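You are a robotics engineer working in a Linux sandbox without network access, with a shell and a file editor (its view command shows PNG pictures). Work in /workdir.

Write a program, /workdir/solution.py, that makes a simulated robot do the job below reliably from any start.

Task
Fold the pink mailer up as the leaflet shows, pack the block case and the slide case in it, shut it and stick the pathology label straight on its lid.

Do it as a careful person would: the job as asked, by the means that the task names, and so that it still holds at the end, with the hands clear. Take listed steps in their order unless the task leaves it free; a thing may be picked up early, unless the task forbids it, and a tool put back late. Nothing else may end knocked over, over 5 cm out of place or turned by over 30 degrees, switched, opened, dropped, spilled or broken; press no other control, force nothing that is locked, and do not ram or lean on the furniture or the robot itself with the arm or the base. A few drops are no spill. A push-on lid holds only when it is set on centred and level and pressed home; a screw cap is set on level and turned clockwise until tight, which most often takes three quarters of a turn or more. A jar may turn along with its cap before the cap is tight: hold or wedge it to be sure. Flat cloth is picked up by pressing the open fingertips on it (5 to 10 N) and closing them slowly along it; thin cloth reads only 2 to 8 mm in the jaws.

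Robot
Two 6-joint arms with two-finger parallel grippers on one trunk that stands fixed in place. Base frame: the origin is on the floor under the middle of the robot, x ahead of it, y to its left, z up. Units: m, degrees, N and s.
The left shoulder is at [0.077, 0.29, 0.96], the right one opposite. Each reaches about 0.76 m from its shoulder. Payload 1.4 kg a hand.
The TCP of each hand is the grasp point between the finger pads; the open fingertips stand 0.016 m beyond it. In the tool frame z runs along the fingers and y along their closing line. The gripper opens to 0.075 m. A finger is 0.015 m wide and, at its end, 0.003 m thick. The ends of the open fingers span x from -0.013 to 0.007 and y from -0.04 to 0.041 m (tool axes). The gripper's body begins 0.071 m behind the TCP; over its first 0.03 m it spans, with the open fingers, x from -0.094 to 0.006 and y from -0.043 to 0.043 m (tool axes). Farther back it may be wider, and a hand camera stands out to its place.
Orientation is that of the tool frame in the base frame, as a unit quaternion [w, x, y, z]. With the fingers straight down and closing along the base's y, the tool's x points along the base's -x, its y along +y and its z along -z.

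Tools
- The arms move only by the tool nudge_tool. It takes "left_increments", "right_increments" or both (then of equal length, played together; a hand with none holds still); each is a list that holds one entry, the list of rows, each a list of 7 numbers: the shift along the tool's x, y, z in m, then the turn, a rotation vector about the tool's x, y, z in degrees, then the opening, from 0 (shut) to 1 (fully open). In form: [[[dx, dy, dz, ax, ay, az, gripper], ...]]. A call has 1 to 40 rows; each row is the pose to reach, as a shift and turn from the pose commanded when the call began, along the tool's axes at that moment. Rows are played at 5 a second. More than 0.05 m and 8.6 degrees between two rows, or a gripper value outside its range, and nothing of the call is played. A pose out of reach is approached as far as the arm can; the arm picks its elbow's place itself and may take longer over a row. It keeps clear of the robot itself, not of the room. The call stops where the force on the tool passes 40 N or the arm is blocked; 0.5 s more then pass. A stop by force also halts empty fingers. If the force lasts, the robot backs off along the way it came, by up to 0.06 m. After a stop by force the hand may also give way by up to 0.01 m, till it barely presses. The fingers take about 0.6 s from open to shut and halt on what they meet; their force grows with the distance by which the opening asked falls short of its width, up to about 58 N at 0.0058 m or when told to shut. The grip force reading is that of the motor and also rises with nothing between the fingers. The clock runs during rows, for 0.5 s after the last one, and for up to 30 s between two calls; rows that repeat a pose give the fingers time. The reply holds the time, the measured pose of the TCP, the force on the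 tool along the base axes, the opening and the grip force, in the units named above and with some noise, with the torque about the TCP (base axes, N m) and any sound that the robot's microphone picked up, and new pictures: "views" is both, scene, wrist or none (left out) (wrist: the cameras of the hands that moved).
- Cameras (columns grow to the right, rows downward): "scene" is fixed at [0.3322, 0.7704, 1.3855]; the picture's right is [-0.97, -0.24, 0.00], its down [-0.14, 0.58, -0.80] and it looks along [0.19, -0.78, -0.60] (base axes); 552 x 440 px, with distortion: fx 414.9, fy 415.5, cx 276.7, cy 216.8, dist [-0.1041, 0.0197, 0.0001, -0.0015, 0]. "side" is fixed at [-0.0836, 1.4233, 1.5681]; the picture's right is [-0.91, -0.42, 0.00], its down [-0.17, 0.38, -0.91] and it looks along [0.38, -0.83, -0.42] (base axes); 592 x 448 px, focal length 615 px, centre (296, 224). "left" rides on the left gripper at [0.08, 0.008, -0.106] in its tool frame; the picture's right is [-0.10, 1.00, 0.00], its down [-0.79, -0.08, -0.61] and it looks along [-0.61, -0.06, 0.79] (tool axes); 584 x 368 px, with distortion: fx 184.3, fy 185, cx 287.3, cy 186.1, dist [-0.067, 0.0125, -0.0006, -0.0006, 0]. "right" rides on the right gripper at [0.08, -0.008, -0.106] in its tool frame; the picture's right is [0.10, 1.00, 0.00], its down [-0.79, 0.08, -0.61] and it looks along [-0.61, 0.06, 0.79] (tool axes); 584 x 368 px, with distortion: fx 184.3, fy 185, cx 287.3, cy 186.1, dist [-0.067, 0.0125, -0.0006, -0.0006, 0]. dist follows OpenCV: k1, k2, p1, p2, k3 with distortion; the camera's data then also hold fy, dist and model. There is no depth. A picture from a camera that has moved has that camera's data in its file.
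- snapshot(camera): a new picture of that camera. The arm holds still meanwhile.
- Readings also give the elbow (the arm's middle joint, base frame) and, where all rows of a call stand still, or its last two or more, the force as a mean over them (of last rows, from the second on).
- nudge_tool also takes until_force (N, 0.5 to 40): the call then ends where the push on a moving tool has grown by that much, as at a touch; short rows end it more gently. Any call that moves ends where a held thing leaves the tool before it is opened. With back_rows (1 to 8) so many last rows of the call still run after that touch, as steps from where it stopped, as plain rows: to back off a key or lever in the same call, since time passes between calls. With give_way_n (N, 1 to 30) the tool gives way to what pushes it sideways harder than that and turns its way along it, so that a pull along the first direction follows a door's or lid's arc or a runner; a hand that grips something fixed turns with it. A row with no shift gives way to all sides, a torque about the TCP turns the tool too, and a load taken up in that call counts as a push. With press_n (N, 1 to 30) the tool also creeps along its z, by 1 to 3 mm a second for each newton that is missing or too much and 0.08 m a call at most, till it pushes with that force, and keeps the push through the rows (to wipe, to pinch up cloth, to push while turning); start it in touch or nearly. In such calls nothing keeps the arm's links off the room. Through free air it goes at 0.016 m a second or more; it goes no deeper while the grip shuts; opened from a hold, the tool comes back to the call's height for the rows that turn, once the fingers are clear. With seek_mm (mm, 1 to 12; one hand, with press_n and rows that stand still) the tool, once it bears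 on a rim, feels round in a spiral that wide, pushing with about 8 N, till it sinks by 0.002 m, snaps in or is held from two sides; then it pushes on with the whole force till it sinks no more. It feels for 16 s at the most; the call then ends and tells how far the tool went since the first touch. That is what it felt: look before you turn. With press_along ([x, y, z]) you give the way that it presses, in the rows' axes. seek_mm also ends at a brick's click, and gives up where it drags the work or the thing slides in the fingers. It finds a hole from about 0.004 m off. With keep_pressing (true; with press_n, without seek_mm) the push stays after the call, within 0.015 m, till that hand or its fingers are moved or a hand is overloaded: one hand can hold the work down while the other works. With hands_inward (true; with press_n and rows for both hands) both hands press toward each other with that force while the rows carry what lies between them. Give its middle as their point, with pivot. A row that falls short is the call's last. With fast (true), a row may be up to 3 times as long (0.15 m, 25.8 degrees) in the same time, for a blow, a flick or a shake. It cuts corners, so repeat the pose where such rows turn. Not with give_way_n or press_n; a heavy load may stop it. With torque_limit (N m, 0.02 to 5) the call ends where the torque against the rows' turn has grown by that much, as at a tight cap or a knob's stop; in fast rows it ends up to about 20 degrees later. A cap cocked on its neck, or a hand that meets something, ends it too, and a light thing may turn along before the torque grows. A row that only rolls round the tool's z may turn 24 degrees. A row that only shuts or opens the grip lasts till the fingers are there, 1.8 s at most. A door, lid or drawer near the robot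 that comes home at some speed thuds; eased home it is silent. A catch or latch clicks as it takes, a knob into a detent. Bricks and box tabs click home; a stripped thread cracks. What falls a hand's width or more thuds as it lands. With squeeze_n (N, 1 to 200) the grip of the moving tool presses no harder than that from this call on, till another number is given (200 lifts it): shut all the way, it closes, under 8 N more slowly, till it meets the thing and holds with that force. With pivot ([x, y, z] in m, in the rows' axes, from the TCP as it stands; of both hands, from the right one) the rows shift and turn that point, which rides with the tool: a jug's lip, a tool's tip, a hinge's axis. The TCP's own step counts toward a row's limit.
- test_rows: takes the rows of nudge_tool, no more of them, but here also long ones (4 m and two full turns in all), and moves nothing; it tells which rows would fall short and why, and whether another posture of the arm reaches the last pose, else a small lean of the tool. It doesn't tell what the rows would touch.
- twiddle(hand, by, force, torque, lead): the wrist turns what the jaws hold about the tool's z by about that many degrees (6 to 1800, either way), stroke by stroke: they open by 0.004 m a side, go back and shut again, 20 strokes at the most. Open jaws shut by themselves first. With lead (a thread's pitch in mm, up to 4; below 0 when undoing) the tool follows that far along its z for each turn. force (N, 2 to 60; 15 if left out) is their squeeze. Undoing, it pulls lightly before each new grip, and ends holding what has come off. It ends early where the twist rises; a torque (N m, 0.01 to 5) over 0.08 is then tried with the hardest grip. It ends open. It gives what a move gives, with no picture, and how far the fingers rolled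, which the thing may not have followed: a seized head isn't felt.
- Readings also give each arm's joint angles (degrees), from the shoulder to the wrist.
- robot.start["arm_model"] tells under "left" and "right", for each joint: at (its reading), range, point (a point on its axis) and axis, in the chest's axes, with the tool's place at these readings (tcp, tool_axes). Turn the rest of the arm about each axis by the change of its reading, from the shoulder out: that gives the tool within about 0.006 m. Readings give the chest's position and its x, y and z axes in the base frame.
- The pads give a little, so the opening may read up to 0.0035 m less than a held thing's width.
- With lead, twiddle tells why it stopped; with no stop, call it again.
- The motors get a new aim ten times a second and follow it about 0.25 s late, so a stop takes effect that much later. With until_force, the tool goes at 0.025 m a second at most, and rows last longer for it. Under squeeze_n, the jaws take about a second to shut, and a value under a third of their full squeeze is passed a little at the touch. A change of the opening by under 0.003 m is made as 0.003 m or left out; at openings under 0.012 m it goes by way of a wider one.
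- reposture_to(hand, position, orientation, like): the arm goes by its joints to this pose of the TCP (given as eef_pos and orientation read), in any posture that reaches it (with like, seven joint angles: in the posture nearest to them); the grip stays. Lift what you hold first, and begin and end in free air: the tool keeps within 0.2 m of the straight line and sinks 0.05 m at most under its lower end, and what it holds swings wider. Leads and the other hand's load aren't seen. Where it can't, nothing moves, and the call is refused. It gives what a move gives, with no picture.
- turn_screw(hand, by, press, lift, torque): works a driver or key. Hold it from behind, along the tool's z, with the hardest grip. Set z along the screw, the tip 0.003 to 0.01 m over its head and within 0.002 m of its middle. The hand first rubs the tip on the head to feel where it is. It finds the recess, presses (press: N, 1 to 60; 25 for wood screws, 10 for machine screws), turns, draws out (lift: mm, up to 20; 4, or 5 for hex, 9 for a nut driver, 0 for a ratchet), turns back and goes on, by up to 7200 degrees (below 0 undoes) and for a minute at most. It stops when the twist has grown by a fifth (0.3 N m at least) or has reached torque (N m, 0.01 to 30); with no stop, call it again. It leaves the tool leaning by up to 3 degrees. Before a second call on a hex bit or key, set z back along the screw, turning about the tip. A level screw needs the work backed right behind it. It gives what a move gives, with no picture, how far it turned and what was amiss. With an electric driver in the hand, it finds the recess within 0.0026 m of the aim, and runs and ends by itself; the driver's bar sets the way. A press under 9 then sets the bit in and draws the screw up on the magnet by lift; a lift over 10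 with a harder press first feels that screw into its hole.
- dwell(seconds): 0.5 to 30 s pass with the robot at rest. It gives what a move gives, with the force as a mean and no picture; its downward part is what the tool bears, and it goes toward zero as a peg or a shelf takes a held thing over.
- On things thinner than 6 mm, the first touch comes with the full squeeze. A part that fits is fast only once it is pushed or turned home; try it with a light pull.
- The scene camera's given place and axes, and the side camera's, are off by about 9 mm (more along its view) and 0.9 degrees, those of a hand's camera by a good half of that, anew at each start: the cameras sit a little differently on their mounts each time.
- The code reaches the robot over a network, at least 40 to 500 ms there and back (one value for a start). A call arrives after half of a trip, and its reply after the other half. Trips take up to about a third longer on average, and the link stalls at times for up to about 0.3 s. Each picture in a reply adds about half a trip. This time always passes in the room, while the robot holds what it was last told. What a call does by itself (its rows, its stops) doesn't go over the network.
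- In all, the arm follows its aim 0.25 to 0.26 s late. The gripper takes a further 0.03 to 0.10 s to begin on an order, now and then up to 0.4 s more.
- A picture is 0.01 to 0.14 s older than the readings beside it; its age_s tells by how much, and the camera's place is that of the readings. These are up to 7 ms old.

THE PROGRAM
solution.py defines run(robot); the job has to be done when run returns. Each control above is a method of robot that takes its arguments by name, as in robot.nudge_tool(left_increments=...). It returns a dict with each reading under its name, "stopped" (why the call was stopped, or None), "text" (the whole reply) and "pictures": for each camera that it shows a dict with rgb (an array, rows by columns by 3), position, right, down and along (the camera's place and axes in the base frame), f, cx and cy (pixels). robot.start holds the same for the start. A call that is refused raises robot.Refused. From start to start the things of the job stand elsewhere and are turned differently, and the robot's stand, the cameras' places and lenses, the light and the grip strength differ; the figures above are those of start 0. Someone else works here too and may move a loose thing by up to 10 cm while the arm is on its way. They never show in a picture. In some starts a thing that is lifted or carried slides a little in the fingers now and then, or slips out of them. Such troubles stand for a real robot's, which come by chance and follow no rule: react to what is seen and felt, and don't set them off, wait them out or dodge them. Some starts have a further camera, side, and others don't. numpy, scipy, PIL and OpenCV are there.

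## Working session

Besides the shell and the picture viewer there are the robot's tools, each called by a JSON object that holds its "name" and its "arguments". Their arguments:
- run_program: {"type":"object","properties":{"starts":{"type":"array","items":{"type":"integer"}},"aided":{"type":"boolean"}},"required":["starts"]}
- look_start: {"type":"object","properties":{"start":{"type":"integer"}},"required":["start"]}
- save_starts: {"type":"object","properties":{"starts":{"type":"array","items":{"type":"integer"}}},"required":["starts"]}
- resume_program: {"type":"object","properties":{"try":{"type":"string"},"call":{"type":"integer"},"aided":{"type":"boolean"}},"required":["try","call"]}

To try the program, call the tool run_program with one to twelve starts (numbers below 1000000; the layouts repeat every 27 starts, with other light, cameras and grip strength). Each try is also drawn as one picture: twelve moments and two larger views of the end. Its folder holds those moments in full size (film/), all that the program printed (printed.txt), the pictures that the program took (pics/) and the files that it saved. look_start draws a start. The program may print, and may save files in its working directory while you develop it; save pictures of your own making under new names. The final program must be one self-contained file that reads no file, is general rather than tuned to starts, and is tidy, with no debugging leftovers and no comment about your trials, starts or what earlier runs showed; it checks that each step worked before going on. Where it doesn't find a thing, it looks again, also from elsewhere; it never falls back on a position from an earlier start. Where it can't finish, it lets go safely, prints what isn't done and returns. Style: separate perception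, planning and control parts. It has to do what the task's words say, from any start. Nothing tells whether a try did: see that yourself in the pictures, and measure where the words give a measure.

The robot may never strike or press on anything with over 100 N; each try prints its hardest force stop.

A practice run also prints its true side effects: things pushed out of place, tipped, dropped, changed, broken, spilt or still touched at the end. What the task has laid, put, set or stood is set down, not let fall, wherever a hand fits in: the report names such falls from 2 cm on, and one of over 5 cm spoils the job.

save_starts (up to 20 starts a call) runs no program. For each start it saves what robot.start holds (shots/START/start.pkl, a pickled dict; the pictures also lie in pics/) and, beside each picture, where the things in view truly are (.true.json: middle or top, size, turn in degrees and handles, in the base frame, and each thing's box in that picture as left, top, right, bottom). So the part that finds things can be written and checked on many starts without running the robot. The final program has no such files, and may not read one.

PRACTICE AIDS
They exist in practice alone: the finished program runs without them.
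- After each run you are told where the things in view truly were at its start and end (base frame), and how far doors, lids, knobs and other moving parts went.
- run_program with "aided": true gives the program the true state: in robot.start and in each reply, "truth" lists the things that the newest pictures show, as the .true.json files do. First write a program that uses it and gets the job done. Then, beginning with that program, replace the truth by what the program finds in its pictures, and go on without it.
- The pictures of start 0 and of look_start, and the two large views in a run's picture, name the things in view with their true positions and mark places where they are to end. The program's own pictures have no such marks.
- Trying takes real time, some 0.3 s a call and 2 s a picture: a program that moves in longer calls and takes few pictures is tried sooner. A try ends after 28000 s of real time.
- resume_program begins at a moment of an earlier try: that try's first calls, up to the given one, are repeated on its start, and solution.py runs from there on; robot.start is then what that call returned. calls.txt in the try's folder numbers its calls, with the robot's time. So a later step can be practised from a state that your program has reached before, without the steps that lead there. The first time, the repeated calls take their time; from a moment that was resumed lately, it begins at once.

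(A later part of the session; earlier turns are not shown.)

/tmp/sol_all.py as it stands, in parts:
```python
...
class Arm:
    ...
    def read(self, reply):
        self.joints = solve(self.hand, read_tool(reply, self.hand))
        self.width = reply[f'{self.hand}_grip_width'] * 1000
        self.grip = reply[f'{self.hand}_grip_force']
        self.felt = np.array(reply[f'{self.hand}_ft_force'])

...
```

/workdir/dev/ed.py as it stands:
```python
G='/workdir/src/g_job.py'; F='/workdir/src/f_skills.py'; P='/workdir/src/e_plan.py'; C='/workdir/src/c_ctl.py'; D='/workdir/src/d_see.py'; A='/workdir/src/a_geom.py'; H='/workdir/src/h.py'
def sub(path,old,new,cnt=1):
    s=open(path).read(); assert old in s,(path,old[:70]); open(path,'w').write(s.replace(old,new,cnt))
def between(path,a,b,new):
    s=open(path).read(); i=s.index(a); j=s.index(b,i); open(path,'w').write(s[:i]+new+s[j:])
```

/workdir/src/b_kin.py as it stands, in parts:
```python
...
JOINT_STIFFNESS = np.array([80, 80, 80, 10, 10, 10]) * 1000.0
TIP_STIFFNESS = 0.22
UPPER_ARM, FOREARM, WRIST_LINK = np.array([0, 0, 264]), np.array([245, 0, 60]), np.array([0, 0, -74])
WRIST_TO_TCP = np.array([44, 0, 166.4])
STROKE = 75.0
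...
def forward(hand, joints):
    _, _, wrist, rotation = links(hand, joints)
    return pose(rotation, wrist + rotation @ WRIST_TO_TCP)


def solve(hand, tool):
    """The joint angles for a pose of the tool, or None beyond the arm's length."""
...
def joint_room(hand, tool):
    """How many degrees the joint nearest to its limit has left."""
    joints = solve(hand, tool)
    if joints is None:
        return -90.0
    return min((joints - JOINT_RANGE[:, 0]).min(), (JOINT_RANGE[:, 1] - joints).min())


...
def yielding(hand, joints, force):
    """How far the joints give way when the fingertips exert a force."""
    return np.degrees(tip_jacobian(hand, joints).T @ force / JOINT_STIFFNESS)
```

```bash
cd /workdir && python3 - <<'E'
exec(open('dev/ed.py').read())
sub(P,"""        joints = solve(hand, tool)
        self.command = forward(hand, joints - arm.offsets + (yielding(hand, joints, force) if force.any() else 0))
""","""        joints = solve(hand, tool)
        strain = yielding(hand, joints, force) if force.any() else 0
        excess = max(1, np.linalg.norm(strain) / MOST_STRAIN)
        self.force, self.command = force / excess, forward(hand, joints - arm.offsets + strain / excess)
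""")
sub('/workdir/src/b_kin.py',"TIP_STIFFNESS = 0.22\n","TIP_STIFFNESS = 0.22\nMOST_STRAIN = 21.5\n")
E
sed -n 1,14p src/b_kin.py; cat dev/lid.sh; dev/lid.sh 076_start5 | cut -c1-200; dev/lid.sh 076_start12 | cut -c1-200
```

```text
# ----------------------------------------------------------------------------------------------
# The arms
# ----------------------------------------------------------------------------------------------

HANDS = ('left', 'right')
OTHER = {'left': 'right', 'right': 'left'}
DOWN = np.diag([-1.0, 1, -1])
JOINT_RANGE = np.array([[-148, 173], [-88, 118], [22, 175], [-88, 88], [2, 178], [-118, 118]])
JOINT_PLAY = np.array([0.37, 1.2, 0.8, 0.75, 0.68, 0.73])
JOINT_STIFFNESS = np.array([80, 80, 80, 10, 10, 10]) * 1000.0
TIP_STIFFNESS = 0.22
MOST_STRAIN = 21.5
UPPER_ARM, FOREARM, WRIST_LINK = np.array([0, 0, 264]), np.array([245, 0, 60]), np.array([0, 0, -74])
WRIST_TO_TCP = np.array([44, 0, 166.4])
#!/bin/bash
awk -v N=${2:-1} '/^== shutting/{n++} n==N' /workdir/runs/$1*/log.txt | grep -v "park\|choose" | sed 's/follow<//; s/<shut_lid//; s/Lid=[0-9-]* //; s/Tk=[0-9]* a/a/; s/[RL][FB]E=[0-9?]* //g; s/[RL][OTI]=[0-9?-]* //g; s/clamp_tuck//; s/  */ /g' | cut -c1-170
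== shutting the lid | call 447 894s
 449 let_go<withdraw R[81 -46 82] e[-0.2 3.1 0.6] F[-2 1 -1] w20.6 || Lid=-1
 454 travel<approach L[3 47 224] e[0.3 -0.7 -0.7] F[-1 -4 -1] w66.1 || a-1 t49 front[68 -10] rear[56 -20]
 SEE#49 0.62 0s [417.5 38.8 -91.8] moved[3.9 0.5 0.0]0.8 F=91 B=88 Tk=50 RW=98 LW=98
 true M(411 46 1|-91 t0) F=90? B=89 Tk=49 RW=98 LW=100 | err [7.1 6.7 -1.8]-0.8 RI=-4
 458 tuck_in L[2 51 205] e[-0.6 -1.9 2.2] F[-0 -1 0] w66.1 || a-1 t49 front[52 1] rear[37 -26]
 460 tuck_in L[1 36 194] e[-1.6 -3.0 -4.5] F[1 2 1] w66.1 || a-1 t49 front[56 19] rear[24 -11]
 462 tuck_in L[-1 23 181] e[-4.2 -2.6 -9.3] F[0 3 0] w66.1 || a-1 t49 front[57 37] rear[11 2]
 464 tuck_in L[0 19 173] e[-2.8 1.0 -6.7] F[1 4 0] w66.1 || a-0 t49 front[53 45] rear[3 4]
 466 tuck_in L[3 23 168] e[0.7 7.2 -0.7] F[1 2 0] w66.1 || a-0 t49 front[46 46] rear[-1 -1]
 468 tuck_in L[4 28 164] e[1.6 12.9 5.9] F[-2 1 5] w59.8 || a-2 t49 front[37 46] rear[-4 -1]
 470 tuck_in L[5 34 162] e[1.8 20.0 13.8] F[-3 1 10] w48.6 || a-3 t49 front[27 41] rear[-5 -0]
 472 tuck_in L[4 36 161] e[1.2 18.0 20.4] F[-4 -3 10] w48.6 || a-3 t49 front[25 41] rear[-6 -1]
 474 tuck_in L[3 13 161] e[-0.0 -1.7 20.8] F[-3 0 17] w41.6 || a14 t33 front[21 30] rear[-7 -3]
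 476 tuck_in L[-7 -43 119] e[-9.9 -51.1 -15.3] F[0 -2 4] w41.6 || M(425 53|-93 t0) Tk=-26 a61 t-26 front[21 21] rear[-12 -3]
 477 travel<visit L[-9 -40 117] e[-12.3 -47.9 -18.2] F[1 -1 4] w41.6 R[88 -103 197] e[2.7 -3.0 2.1] F[-1 1 0] w20.6
 SEE#50 0.65 1s [431.9 48.2 -93.2] moved[-6.1 14.5 0.0]-0.6 F=93 B=92 Tk=-22 RW=97 LW=102
 true M(426 54 1|-93 t0) F=90 B=90? Tk=-26 RW=98 LW=100 | err [5.5 6.2 -1.8]-0.2 F=3 Tk=4 Lid=-3
 FAILURE the tuck flap has slipped from the finger tuck_in
 479 let_go<withdraw L[-18 -4 171] e[-1.4 2.2 -0.1] F[-0 -0 -1] w41.6
 483 travel<visit L[-75 -135 195] e[-1.3 -0.5 2.5] F[1 1 1] w41.6
 SEE#51 0.74 2s [447.7 41.9 -90.9] moved[5.3 16.0 0.0]2.3 F=94 B=90 Tk=-3 RW=97 LW=98
 true M(443 49 1|-90 t0) F=90 B=90? Tk=-5 RW=98 LW=100 | err [7.1 4.7 -1.8]-0.9 F=3 LI=-3
== sliding the box into place | call 485 953s
 486 travel<approach L[-47 -51 90] e[-0.7 -2.5 -0.2] F[1 -2 1] w26.6
 SEE#52 0.67 0s [449.7 42.3 -91.3] moved[-0.4 2.0 0.0]-0.4 F=92 B=91 Tk=-4 RW=99 LW=99
 true M(445 49 1|-91 t0) F=90 B=90 Tk=-5 RW=98 LW=100 | err [6.6 4.8 -1.8]-0.3 LI=-3
 490 hold_wall<shift_box L[-38 -48 69] e[8.3 0.5 19.3] F[-2 -3 7] w26.2 || M(451 44|-93 t0) Tk=-5 LI=90
 491 settle<hold_wall L[-40 -47 69] e[6.5 1.5 18.9] F[-1 -3 8] w26.2
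 492 settle<hold_wall L[-38 -48 69] e[8.1 -0.2 18.8] F[-1 -3 7] w26.2
 494 hold_wall<shift_box L[-41 -41 66] e[5.2 6.9 16.6] F[1 -2 21] w1.4 g60 || M(452 45|-91 t0)
 >> 495 stopped in row 7 (left hand): the held thing left the tool; the commanded pose is now the measured one
 497 shift_box L[-25 -86 52] e[-2.1 -0.1 2.1] F[-0 0 0] w0.0 g41 || M(441 35|-88 t0) Lid=32
 499 let_go<shift_box L[-47 -45 94] e[-0.8 2.8 -0.7] F[-0 -0 -0] w25.9 || 
 500 travel<visit L[-80 -112 118] e[0.3 0.0 2.6] F[1 2 0] w25.9
 SEE#53 0.71 0s [444.7 29.6 -88.9] moved[-9.6 34.7 0.0]1.1 F=92 B=89 Tk=-3 RW=98 LW=97
 true M(441 35 1|-88 t0) F=89 B=90? Tk=-4 RW=97 LW=100 | err [5.5 3.5 -1.8]-0.9 !! F=3 LW=-3
== sliding the box into place | call 502 982s
 509 travel<approach L[-48 -51 86] e[-2.1 -2.1 -4.1] F[-1 -0 0] w25.9
 SEE#54 0.60 0s [442.3 28.5 -88.6] moved[1.1 -2.4 0.0]0.4 F=91 B=89 Tk=-3 RW=98 LW=97
 true M(441 35 1|-89 t0) F=89 B=90 Tk=-4 RW=97 LW=100 | err [6.6 1.2 -1.8]0.4 !! LW=-3
 513 hold_wall<shift_box L[-39 -48 69] e[7.7 1.1 19.1] F[-3 -2 8] w25.9 || M(448 29|-90 t0) Lid=35
 514 settle<hold_wall L[-39 -48 68] e[7.6 1.3 18.6] F[-3 -1 10] w25.9
 515 settle<hold_wall L[-39 -48 68] e[7.6 1.4 18.6] F[-2 -3 9] w25.9
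 517 hold_wall<shift_box L[-40 -44 66] e[6.1 5.6 16.0] F[-2 -2 22] w1.4 g60 || M(449 30|-88 t0)
 >> 518 stopped in row 6 (left hand): the held thing left the tool; the commanded pose is now the measured one
 520 shift_box L[-36 -81 60] e[1.9 1.9 9.8] F[-2 -1 3] w0.0 g46 || M(438 29|-89 t35) LW=105
 522 let_go<shift_box L[-45 -47 96] e[1.2 2.7 1.6] F[-0 1 -0] w25.9 || M(460 24|-91 t0) LW=100
 523 travel<visit L[-81 -112 116] e[-0.7 -0.0 0.7] F[1 2 -2] w25.9
 SEE#55 0.72 1s [463.1 17.9 -91.4] moved[2.1 53.1 -0.0]-1.4 F=92 B=89 Tk=-3 RW=98 LW=98
 true M(460 24 1|-91 t0) F=90 B=90? Tk=-4 RW=97 LW=100 | err [6.0 3.2 -1.8]-0.4 !! F=3 LI=8
== sliding the box into place | call 525 1025s
 532 travel<approach L[-50 -51 86] e[-1.4 -2.1 -1.8] F[-0 -2 0] w25.9
 SEE#56 0.65 0s [463.5 17.7 -91.7] moved[0.2 0.4 0.0]-0.3 F=92 B=88 Tk=-3 RW=100 LW=99
 true M(460 24 1|-91 t0) F=90 B=90 Tk=-4 RW=97 LW=100 | err [6.2 3.6 -1.8]-0.7 !! F=3 RW=3 LI=8
 536 hold_wall<shift_box L[-46 -52 53] e[2.0 -2.5 4.8] F[-0 -1 4] w25.9 || M(465 23|-94 t0) Lid=40
 537 settle<hold_wall L[-48 -50 52] e[-0.1 -1.1 4.2] F[0 -0 4] w25.9
 538 settle<hold_wall L[-46 -52 52] e[2.0 -2.3 4.3] F[-2 -2 6] w25.9
 540 hold_wall<shift_box L[-50 -48 50] e[-1.6 1.5 2.1] F[-0 -1 18] w2.4 g60 || M(462 25|-91 t0) Lid=35
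 542 shift_box L[-46 -97 52] e[2.3 6.6 3.9] F[0 2 2] w2.4 g60 || M(416 27|-89 t1)
 544 let_go<shift_box L[-48 -47 93] e[0.9 2.0 0.2] F[-1 0 0] w26.6 || 
 545 travel<visit L[-83 -115 111] e[-2.9 -2.7 -4.4] F[0 1 1] w26.6
 SEE#57 0.69 0s [421.4 24.0 -90.4] moved[-4.0 11.4 0.0]-0.4 F=91 B=89 Tk=-3 RW=97 LW=98
 true M(418 28 1|-90 t0) F=90 B=90? Tk=-4 RW=97 LW=100 | err [4.0 3.4 -1.8]-0.4 !! LI=8
== folding the tuck flap | call 547 1069s
 551 travel<visit L[-78 -124 211] e[0.8 -2.3 4.6] F[-0 1 1] w26.6
 SEE#58 0.70 1s [422.9 22.6 -90.7] moved[1.4 1.5 0.0]-0.2 F=90 B=90 RW=97 LW=98
 true M(418 28 1|-90 t0) F=90 B=90? Tk=-4 RW=97 LW=100 | err [5.4 4.9 -1.8]-0.7 !! LI=8
== folding the tuck flap | call 553 1080s
 557 travel<visit L[-80 -123 208] e[-1.3 -0.5 1.9] F[-0 1 1] w26.6
 SEE#59 0.71 1s [423.0 22.0 -90.7] moved[0.7 0.1 0.0]-0.0 F=91 B=90 RW=97 LW=98
 true M(418 28 1|-90 t0) F=90 B=90? Tk=-4 RW=97 LW=100 | err [6.0 5.0 -1.8]-0.7 !! LI=8
== folding the tuck flap | call 559 1091s
 563 travel<visit L[-76 -126 209] e[2.9 -4.2 3.0] F[-0 0 -0] w26.6
 SEE#60 0.70 1s [422.8 22.7 -90.6] moved[-0.7 -0.2 0.0]0.1 F=91 B=90 RW=97 LW=98
 true M(418 28 1|-90 t0) F=90 B=90? Tk=-4 RW=97 LW=100 | err [5.3 4.8 -1.8]-0.6 !! LI=8
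== folding the tuck flap | call 565 1103s
 569 travel<visit L[-79 -123 210] e[-0.6 -1.4 4.1] F[-0 1 -0] w26.6
 SEE#61 0.72 1s [423.3 22.0 -90.7] moved[0.7 0.5 0.0]-0.1 F=91 B=90 RW=97 LW=98
 true M(418 28 1|-90 t0) F=90 B=90? Tk=-4 RW=97 LW=100 | err [6.0 5.3 -1.8]-0.7 !! LI=8
== folding the tuck flap | call 571 1114s
 575 travel<visit L[-79 -123 211] e[-0.4 -0.5 4.8] F[0 2 1] w26.6
 SEE#62 0.70 1s [422.7 22.6 -90.6] moved[-0.6 -0.6 0.0]0.1 F=91 B=90 RW=97 LW=98
 true M(418 28 1|-90 t0) F=90 B=90? Tk=-4 RW=97 LW=100 | err [5.4 4.7 -1.8]-0.6 !! LI=8
 FAILURE folding the tuck flap did not work 
== end call 580 1134s M(418 28 1|-90 t0) F=90? B=90? Lid=32? Tk=-4 RW=97 LW=100
== shutting the lid | call 465 756s
 467 let_go<withdraw R[81 -48 80] e[0.2 2.2 -0.9] F[-1 -0 -0] w20.5 || 
 472 travel<approach L[3 48 227] e[-0.3 -0.9 -0.2] F[-2 -5 -2] w65.9 || a-1 t44 front[70 -6] rear[58 -22]
 SEE#51 0.62 0s [415.0 16.6 -90.3] moved[4.9 1.4 0.0]0.5 F=90 B=88 Tk=45 RW=100 LW=96
 true M(428 24 1|-90 t0) F=90? B=89 Tk=44 RW=100 LW=97 | err [7.4 -13.0 -0.8]-0.3 LT=6
 476 tuck_in L[0 54 206] e[-2.6 -0.8 0.8] F[1 0 1] w65.9 || a-1 t44 front[50 3] rear[37 -29]
 478 tuck_in L[1 37 193] e[-2.0 -3.3 -6.3] F[0 3 1] w65.9 || a-1 t44 front[52 24] rear[23 -12]
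 480 tuck_in L[-0 22 181] e[-3.0 -4.0 -9.1] F[0 4 1] w65.9 || a-1 t44 front[53 43] rear[11 3]
 482 tuck_in L[1 21 173] e[-1.5 2.1 -6.1] F[-0 1 1] w65.9 || a-0 t44 front[48 47] rear[4 2]
 484 tuck_in L[4 24 169] e[1.1 7.2 0.8] F[1 3 2] w65.9 || a-0 t44 front[42 49] rear[0 -1]
 486 tuck_in L[4 29 164] e[1.7 13.4 6.4] F[-2 1 7] w59.8 || a-2 t44 front[32 49] rear[-4 -2]
 488 tuck_in L[6 34 163] e[3.0 19.7 14.4] F[-2 2 10] w49.3 || a-2 t44 front[24 43] rear[-5 -1]
 490 tuck_in L[5 36 161] e[2.5 17.1 20.6] F[-4 -2 9] w49.3 || a-3 t44 front[22 44] rear[-6 -2]
 492 tuck_in L[4 16 161] e[1.7 0.4 20.8] F[-2 1 16] w42.5 || a9 t40 front[26 35] rear[-7 1]
 494 tuck_in L[4 -2 157] e[1.0 -11.7 22.0] F[-3 -4 20] w42.1 || a23 t23 front[22 30] rear[-7 -2]
 495 travel<visit L[-11 -36 113] e[-13.3 -45.3 -21.8] F[1 -1 2] w42.1 R[83 -103 197] e[2.0 -0.2 2.1] F[-1 1 0] w20.5
 SEE#52 0.58 1s [436.0 29.1 -89.9] moved[-8.0 22.2 0.0]0.9 F=93 B=88 Tk=117 RW=98 LW=97
 true M(448 34 1|-90 t0) F=90 B=90? Tk=-26 RW=100 LW=97 | err [4.9 -12.0 -0.8]0.1 !! F=3 Tk=144 LT=6
 498 tuck_in L[-13 -8 111] e[-15.5 -12.5 -18.2] F[-1 -3 2] w42.1 || M(499 45|-89 t0) Tk=-22 a64 t-22 front[-7 -5] rear[-48 -17]
 500 tuck_in L[-6 4 113] e[-9.0 5.1 -9.3] F[0 2 1] w42.1 || M(511 43|-87 t0) Tk=-16 a63 t-16 front[-17 -11] rear[-57 -25]
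 502 tuck_in L[-5 8 113] e[-7.4 15.4 -1.3] F[-0 2 2] w42.1 || Tk=-8 a60 t-8 front[-24 -6] rear[-58 -28]
 504 tuck_in L[-4 8 112] e[-7.1 21.9 5.5] F[1 2 1] w42.1 || Tk=-4 a59 t-4 front[-28 0] rear[-57 -29]
 506 tuck_in L[-4 6 106] e[-6.6 24.8 9.2] F[2 3 -0] w42.1 || a60 t-4 front[-33 6] rear[-56 -26]
 508 tuck_in L[-5 2 100] e[-7.3 24.3 12.8] F[0 2 -1] w42.1 || M(505 45|-84 t0) a62 t-4 front[-35 11] rear[-55 -23]
 510 shut_lid L[1 -18 89] e[-2.1 5.9 -0.6] F[-0 -1 2] w42.5 || Tk=-22 a70 t-22 front[-19 14] rear[-46 -6]
 512 shut_lid L[1 -19 91] e[-2.1 9.6 -0.9] F[-0 -2 1] w50.0 || Tk=-29 a70 t-29 front[-11 12] rear[-50 -6]
 514 shut_lid L[-1 -33 84] e[-3.8 4.8 -3.1] F[1 3 2] w65.9 || M(499 47|-86 t0) Tk=-18 a75 t-18 front[9 25] rear[-46 -2]
 516 shut_lid L[-2 -39 71] e[-4.7 1.9 -5.2] F[1 1 3] w69.1 || M(496 48|-86 t0) a83 t-19 front[15 27] rear[-44 2]
 518 shut_lid L[-4 -43 62] e[-6.8 -1.4 -6.0] F[1 2 5] w69.1 || M(493 49|-86 t0) Tk=-22 a88 t-22 front[19 28] rear[-40 5]
 520 shut_lid L[-6 -45 59] e[-8.4 -3.4 -8.5] F[1 2 10] w69.5 g3 || a88 t-21 front[21 31] rear[-38 7]
 523 let_up L[2 -35 96] e[-1.2 7.3 2.7] F[-0 -1 -0] w68.8 || Tk=-4 a64 t-4 front[13 37] rear[-39 -6]
 525 rise L[3 -38 134] e[-0.2 3.7 1.3] F[1 0 0] w68.8 || a54 t-4 front[32 28] rear[-14 -25]
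 526 travel<visit L[-82 -127 148] e[-1.7 -0.6 2.3] F[1 2 -1] w68.8
 SEE#53 0.52 2s [482.2 44.8 -86.8] moved[-8.3 21.9 0.0]3.1 F=94 B=87 Tk=84 RW=92 LW=98
 true M(494 48 1|-86 t0) F=90 B=90? RW=100 LW=97 | err [2.3 -12.0 -0.8]-0.8 !! RW=-8 F=4 Tk=84 Lid=-19
== sliding the box into place | call 528 818s
 529 travel<approach L[-39 -47 88] e[-2.3 0.6 -1.5] F[0 -1 0] w25.9
 SEE#54 0.55 0s [481.9 39.3 -87.5] moved[5.5 -0.6 0.0]-0.7 F=94 B=90 Tk=78 RW=92 LW=98
 true M(502 44 1|-87 t0) F=90 B=90 RW=100 LW=97 | err [3.7 -20.3 -0.8]-0.5 !! RW=-8 F=4 Tk=78 Lid=-17
 533 hold_wall<shift_box L[-29 -48 69] e[7.2 -0.9 19.0] F[-3 -2 8] w25.9 || M(506 41|-88 t0) Tk=-0 LI=94
 534 settle<hold_wall L[-31 -47 68] e[5.0 0.6 18.5] F[-2 -4 8] w25.9
 535 settle<hold_wall L[-29 -48 68] e[6.8 -0.5 18.1] F[-2 -2 7] w25.9
 537 hold_wall<shift_box L[-32 -41 64] e[4.3 6.3 14.5] F[-0 -3 20] w1.4 g59 || F=91
 >> 538 stopped in row 7 (left hand): the held thing left the tool; the commanded pose is now the measured one
 540 shift_box L[-21 -123 44] e[-2.7 -4.5 -5.9] F[-0 1 -1] w0.0 g45 || 
 542 let_go<shift_box L[-37 -45 93] e[-0.7 2.9 -1.7] F[-1 -0 -1] w25.9 || 
 543 travel<visit L[-80 -113 116] e[-0.3 -0.8 0.5] F[-1 1 -1] w25.9
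 SEE#55 0.24 1s NONE
 546 travel<visit L[-121 -92 99] e[-2.6 -5.1 -4.8] F[0 0 1] w25.9
 SEE#56 0.22 1s NONE
 549 travel<visit L[-31 -125 128] e[2.3 -1.0 1.7] F[-1 1 -2] w25.9
 SEE#57 0.22 1s NONE
 552 travel<visit R[84 -115 110] e[4.6 -2.8 -5.8] F[-0 -0 1] w20.5
 SEE#58 0.19 1s NONE
 555 travel<visit R[120 -89 98] e[1.6 -2.7 -5.0] F[-1 0 1] w20.5
 SEE#59 0.25 1s NONE
 561 travel<visit R[66 -37 170] e[2.5 -2.9 -3.7] F[0 0 1] w20.5
 SEE#60 0.47 1s [491.1 37.8 -87.7] moved[-17.8 81.1 -0.0]2.3 F=92 B=89 Tk=84 RW=95 LW=98
 true M(506 41 1|-87 t0) F=89 B=90? RW=100 LW=97 | err [2.4 -15.0 -0.8]-0.7 !! RW=-5 F=3 Tk=84 Lid=-15
== sliding the box into place | call 563 872s
 567 travel<approach L[-37 -50 88] e[-0.8 -0.5 -1.6] F[-0 -3 0] w25.9
 SEE#61 0.48 1s [487.6 34.7 -89.0] moved[2.9 -3.6 0.0]-1.3 F=92 B=92 Tk=80 RW=93 LW=98
 true M(509 40 1|-88 t0) F=89 B=90 RW=100 LW=97 | err [4.5 -21.5 -0.8]-1.0 !! RW=-7 F=3 Tk=80 Lid=-14
 571 hold_wall<shift_box L[-30 -49 68] e[6.0 0.3 18.4] F[-2 -2 7] w25.9 || M(513 38|-90 t0) LI=91
 572 settle<hold_wall L[-30 -50 67] e[5.9 -0.1 17.5] F[-3 -3 8] w25.9
 573 settle<hold_wall L[-31 -49 67] e[5.4 0.6 17.5] F[-2 -2 8] w25.9
 575 hold_wall<shift_box L[-31 -44 63] e[5.3 5.9 13.6] F[-2 -1 19] w1.4 g59 || 
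 >> 576 stopped in row 8 (left hand): the held thing left the tool; the commanded pose is now the measured one
 578 shift_box L[-26 -135 44] e[-2.9 -5.1 -5.5] F[-0 2 -0] w0.0 g45 || M(505 34|-92 t0)
 580 let_go<shift_box L[-36 -48 94] e[-0.1 1.9 -0.5] F[-1 -0 -1] w25.9 || 
 581 travel<visit L[-80 -113 116] e[0.0 -1.3 0.9] F[1 2 0] w25.9
 SEE#62 0.47 1s [489.0 29.3 -91.3] moved[-9.3 79.0 0.0]-1.3 F=92 B=89 Tk=83 RW=95 LW=98
 true M(505 34 1|-92 t0) F=89 B=90? RW=100 LW=97 | err [5.3 -15.8 -0.8]0.7 !! RW=-5 F=3 Tk=83 Lid=-15
== sliding the box into place | call 583 902s
 590 travel<approach L[-37 -49 89] e[-1.3 0.7 -1.1] F[-0 -3 1] w25.9
 SEE#63 0.45 1s [485.6 25.6 -93.5] moved[3.7 -3.4 0.0]-2.3 F=91 B=92 Tk=79 RW=95 LW=97
 true M(506 33 2|-93 t0) F=89 B=90 RW=100 LW=97 | err [8.5 -20.0 -0.8]-0.5 !! RW=-5 Tk=79 Lid=-16
 594 hold_wall<shift_box L[-31 -49 67] e[5.7 0.7 17.6] F[-2 -2 7] w25.9 || M(510 31|-94 t0)
 595 settle<hold_wall L[-33 -48 67] e[3.1 1.7 17.1] F[-2 -2 7] w25.9
 596 settle<hold_wall L[-31 -49 67] e[5.3 0.6 17.0] F[-3 -2 8] w25.9
 598 hold_wall<shift_box L[-33 -44 63] e[2.9 5.0 13.1] F[-1 -1 20] w1.8 g59 || M(512 32|-93 t2)
 600 shift_box L[-20 -111 68] e[4.1 17.6 18.4] F[-1 2 4] w1.8 g59 || M(451 26|-90 t4)
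 602 let_go<shift_box L[-36 -46 96] e[0.7 3.8 1.7] F[-1 -1 -1] w25.9 || M(447 28|-88 t0) LI=89
 603 travel<visit L[-80 -112 117] e[-0.1 0.7 1.8] F[-0 1 -1] w25.9
 SEE#64 0.47 0s [430.2 23.0 -88.7] moved[-3.0 20.2 0.0]1.3 F=92 B=88 Tk=84 RW=96 LW=98
 true M(446 27 1|-88 t0) F=89 B=90? RW=100 LW=97 | err [3.5 -15.9 -0.8]-0.7 !! RW=-4 Tk=84 Lid=-11
```

```bash
cd /workdir
sed -n '/^def fit_mailer/,/^def fit_thing/p' src/d_see.py; grep -n "def agreement" -A16 src/d_see.py; grep -n "tuck" src/a_geom.py | cut -c1-200; for r in 073 074 076_start7; do dev/lid.sh $r | grep "tuck_in" | head -11 | sed 's/.*L\[/L[/' | cut -c1-110; echo; done; cat dev/trk.py | cut -c1-300
```

```text
def fit_mailer(pictures, mailer, spreads, radii, skip=(), slack=0.0):
    """Fit the mailer's place, and the creases for which a spread is given."""
    def changed(values):
        angles = {name: mailer.angles[name] + value for name, value in zip(spreads, values[4:])}
        return Mailer(moved(mailer.place, values * (np.arange(len(values)) != 2)), {**mailer.angles, **angles})

    result = fit(pictures, lambda values: mailer_faces(changed(values), skip),
                 [15, 15, 1, 5, *spreads.values()], pink, radii, slack)
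    return changed(result.values), result


def track_mailer(pictures, mailer, unsure):
    """The mailer as the pictures show it, or None. The unsure creases may be folded anyhow."""
    def score(guess):
        return (sum(picture.agreement(mailer_faces(guess), pink) for picture in pictures)
                - sum(abs(guess.angles[name] - mailer.angles[name]) for name in unsure) / 20)

    loose = set(unsure)
    for name in CREASES:
        if PANELS[name].parent in loose:
            loose.add(name)
    locked = {f'{side} {part}' for side in SIDES if mailer.angles[f'{side} inner'] > 80
              for part in ('outer', 'top', 'inner', 'front ear', 'back ear')} - loose
    spreads = {name: 6 if name in loose else 3 if abs(angle) > 8 else 1 for name, angle in mailer.angles.items() if name not in locked}
    for searched in (False, True):
        seen = find_mailer(pictures, mailer, 130, 45) if searched else mailer
        seen, _ = fit_mailer(pictures, seen, {}, (14, 10, 7, 5, 3, 2), loose)
        for name in unsure:
            seen = max((seen.folded({name: angle}) for angle in np.arange(-12, 132, 4.0)), key=score)
        seen = max(seen, seen.folded(dict.fromkeys(unsure, 90)), key=score) if len(unsure) > 1 else seen
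        seen, result = fit_mailer(pictures, seen, spreads, (5, 4, 3, 2, 2))
        if result.support > 0.45:
            return seen
        for picture in pictures:
            picture.jitter = np.zeros(6)
    return None


def fit_thing(pictures, name, place, tilt=0.1):
266:    def agreement(self, faces, colour):
267-        """A score of how well a thing's edges and outline fit the picture."""
268-        edges, support = self.find_edges(faces, colour, 1.5)
269-        pixels = 5 * np.argwhere(self.blocked[::5, ::5] < 0.5)[:, ::-1]
270-        columns, rows = pixels[np.isfinite(self.depths(faces, pixels))].T
271-        return edges.weights @ (support - 0.45) + 0.5 * (colour(self.soft[rows, columns]) - 0.5).sum()
272-
273-
274-def descend(misses, weights, values, spread, scale, steps=2):
275-    """Robust least squares, with each value held toward zero by its spread."""
276-    for _ in range(steps):
277-        errors = misses(values)
278-        slopes = np.array([misses(values + 0.01 * row) - errors for row in np.eye(len(values))]).T / 0.01
279-        change = np.zeros(len(values))
280-        for _ in range(4):
281-            trust = weights / (1 + ((errors + slopes @ change) / scale) ** 2)
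282-            information = slopes.T @ (slopes * trust[:, None]) + np.diag(spread ** -2.0)
136:    add('tuck', 'lid', (0, 214), (0, 1),

L[2 58 205] e[-1.0 -1.5 0.5] F[0 0 0] w65.6 || a-1 t48 front[46 -4] rear[37 -33]
L[2 44 195] e[-0.7 -0.1 -4.8] F[0 2 1] w65.6 || a4 t50 front[42 -1] rear[23 -33]
L[2 29 185] e[-0.9 -1.0 -7.0] F[1 4 0] w65.6 || a9 t58 front[41 0] rear[11 -29]
L[2 21 176] e[-1.0 -0.6 -5.7] F[1 4 2] w65.6 || a11 t66 front[41 1] rear[2 -25]
L[2 21 169] e[-1.0 1.1 -1.3] F[1 2 2] w65.6 || a11 t75 front[41 2] rear[-4 -23]
L[2 20 161] e[-0.9 2.1 1.3] F[-1 0 3] w60.2 || a10 t89 front[42 2] rear[-10 -16]
L[2 20 150] e[-0.8 3.3 -0.1] F[-1 -1 4] w49.0 || a8 t105 front[43 3] rear[-20 -6]
L[1 25 143] e[-2.1 3.9 0.5] F[-1 -3 3] w49.0 || a8 t115 front[42 4] rear[-28 -10]
L[2 11 135] e[-1.0 -5.8 -6.0] F[0 3 4] w42.2 || a15 t115 front[44 2] rear[-32 0]
L[2 10 135] e[-1.0 -0.8 -1.6] F[-1 1 5] w42.2 || a16 t115 front[43 3] rear[-33 -0]
L[2 5 131] e[-0.8 2.0 2.1] F[-0 0 8] w42.5 g5 || a20 t115 front[44 2] rear[-34 2]

L[2 60 207] e[-0.3 0.7 3.9] F[-0 -0 1] w65.8 || a-1 t50 front[46 -7] rear[39 -34]
L[1 44 195] e[-2.1 -1.5 -4.3] F[0 3 1] w65.8 || a5 t55 front[43 -3] rear[23 -32]
L[1 32 186] e[-2.2 -0.5 -6.3] F[1 2 1] w65.8 || a9 t62 front[43 -2] rear[13 -28]
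L[1 24 177] e[-2.2 -0.4 -5.5] F[1 2 2] w65.8 || a11 t70 front[42 -2] rear[3 -24]
L[1 23 169] e[-2.3 0.8 -1.4] F[1 3 3] w65.8 || a11 t80 front[42 -1] rear[-3 -22]
L[1 23 162] e[-1.9 2.0 1.6] F[-1 2 2] w59.8 || a10 t91 front[42 -0] rear[-9 -15]
L[1 21 151] e[-1.9 2.0 0.5] F[-1 -0 4] w48.9 || a8 t106 front[43 1] rear[-19 -6]
L[1 24 143] e[-1.3 1.2 -0.3] F[-1 -4 3] w48.9 || M(428 39|-95 t0) a7 t115 front[47 3] rear[-27 -5]
L[4 18 139] e[1.5 -1.5 -2.9] F[-0 2 4] w42.1 || M(431 39|-95 t0) a14 t115 front[39 4] rear[-30 -5]
L[4 16 138] e[1.3 2.5 0.6] F[-1 1 5] w42.4 || B=91 a16 t115 front[40 4] rear[-31 -4]
L[2 9 134] e[-0.6 5.6 5.0] F[0 2 7] w42.6 g4 || a18 t115 front[42 3] rear[-32 -1]

# re-run the tracker on stored looks: trk.py MODE RUN..
exec(open('/workdir/dev/lib.py').read())
from multiprocessing import Pool
SH=lambda n:{'front':'F','back':'B','lid':'Lid','tuck':'Tk'}.get(n,''.join(w[0] for w in n.split()).upper())
def one(a):
    run,i=a; d,pics=load_look(run,i)
    if d['kind']!='mailer' or not d['unsure']: return
    out=[]
    for mode in MODES:
        d,pics=load_look(run,i)
        if mode=='free': pics=[p for p in pics if (p.slack-JOINT_SLACK).max()<1e-3] or pics
        m=track_mailer(pics,Mailer(d['place'],d['angles']),d['unsure'])
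        out.append(None if m is None else {n:m.angles[n]-d['true_angles'][n] for n in d['fresh']})
    return run,i,d['unsure'],out
MODES=sys.argv[1].split(',')
jobs=[(r,i) for r in sys.argv[2:] for i in range(len(os.listdir(f'/workdir/runs/{r}/looks')))]
with Pool(2) as p: res=[r for r in p.map(one,jobs,1) if r]
for k,mode in enumerate(MODES):
    e=[99 if r[3][k] is None else max(map(abs,r[3][k].values()),default=0) for r in res]; print(mode,len(e),'median %.1f'%np.median(e),'>5:',sum(x>5 for x in e),'>9:',sum(x>9 for x in e))
for run,i,u,out in res:
    if any(o is None or max(map(abs,o.values()),default=0)>7 for o in out): print(run,i,[SH(n) for n in u],' | '.join('NONE' if o is None else ' '.join('%s%+.0f'%(SH(n),v) for n,v in o.items() if abs(v)>4) for o in out))
```

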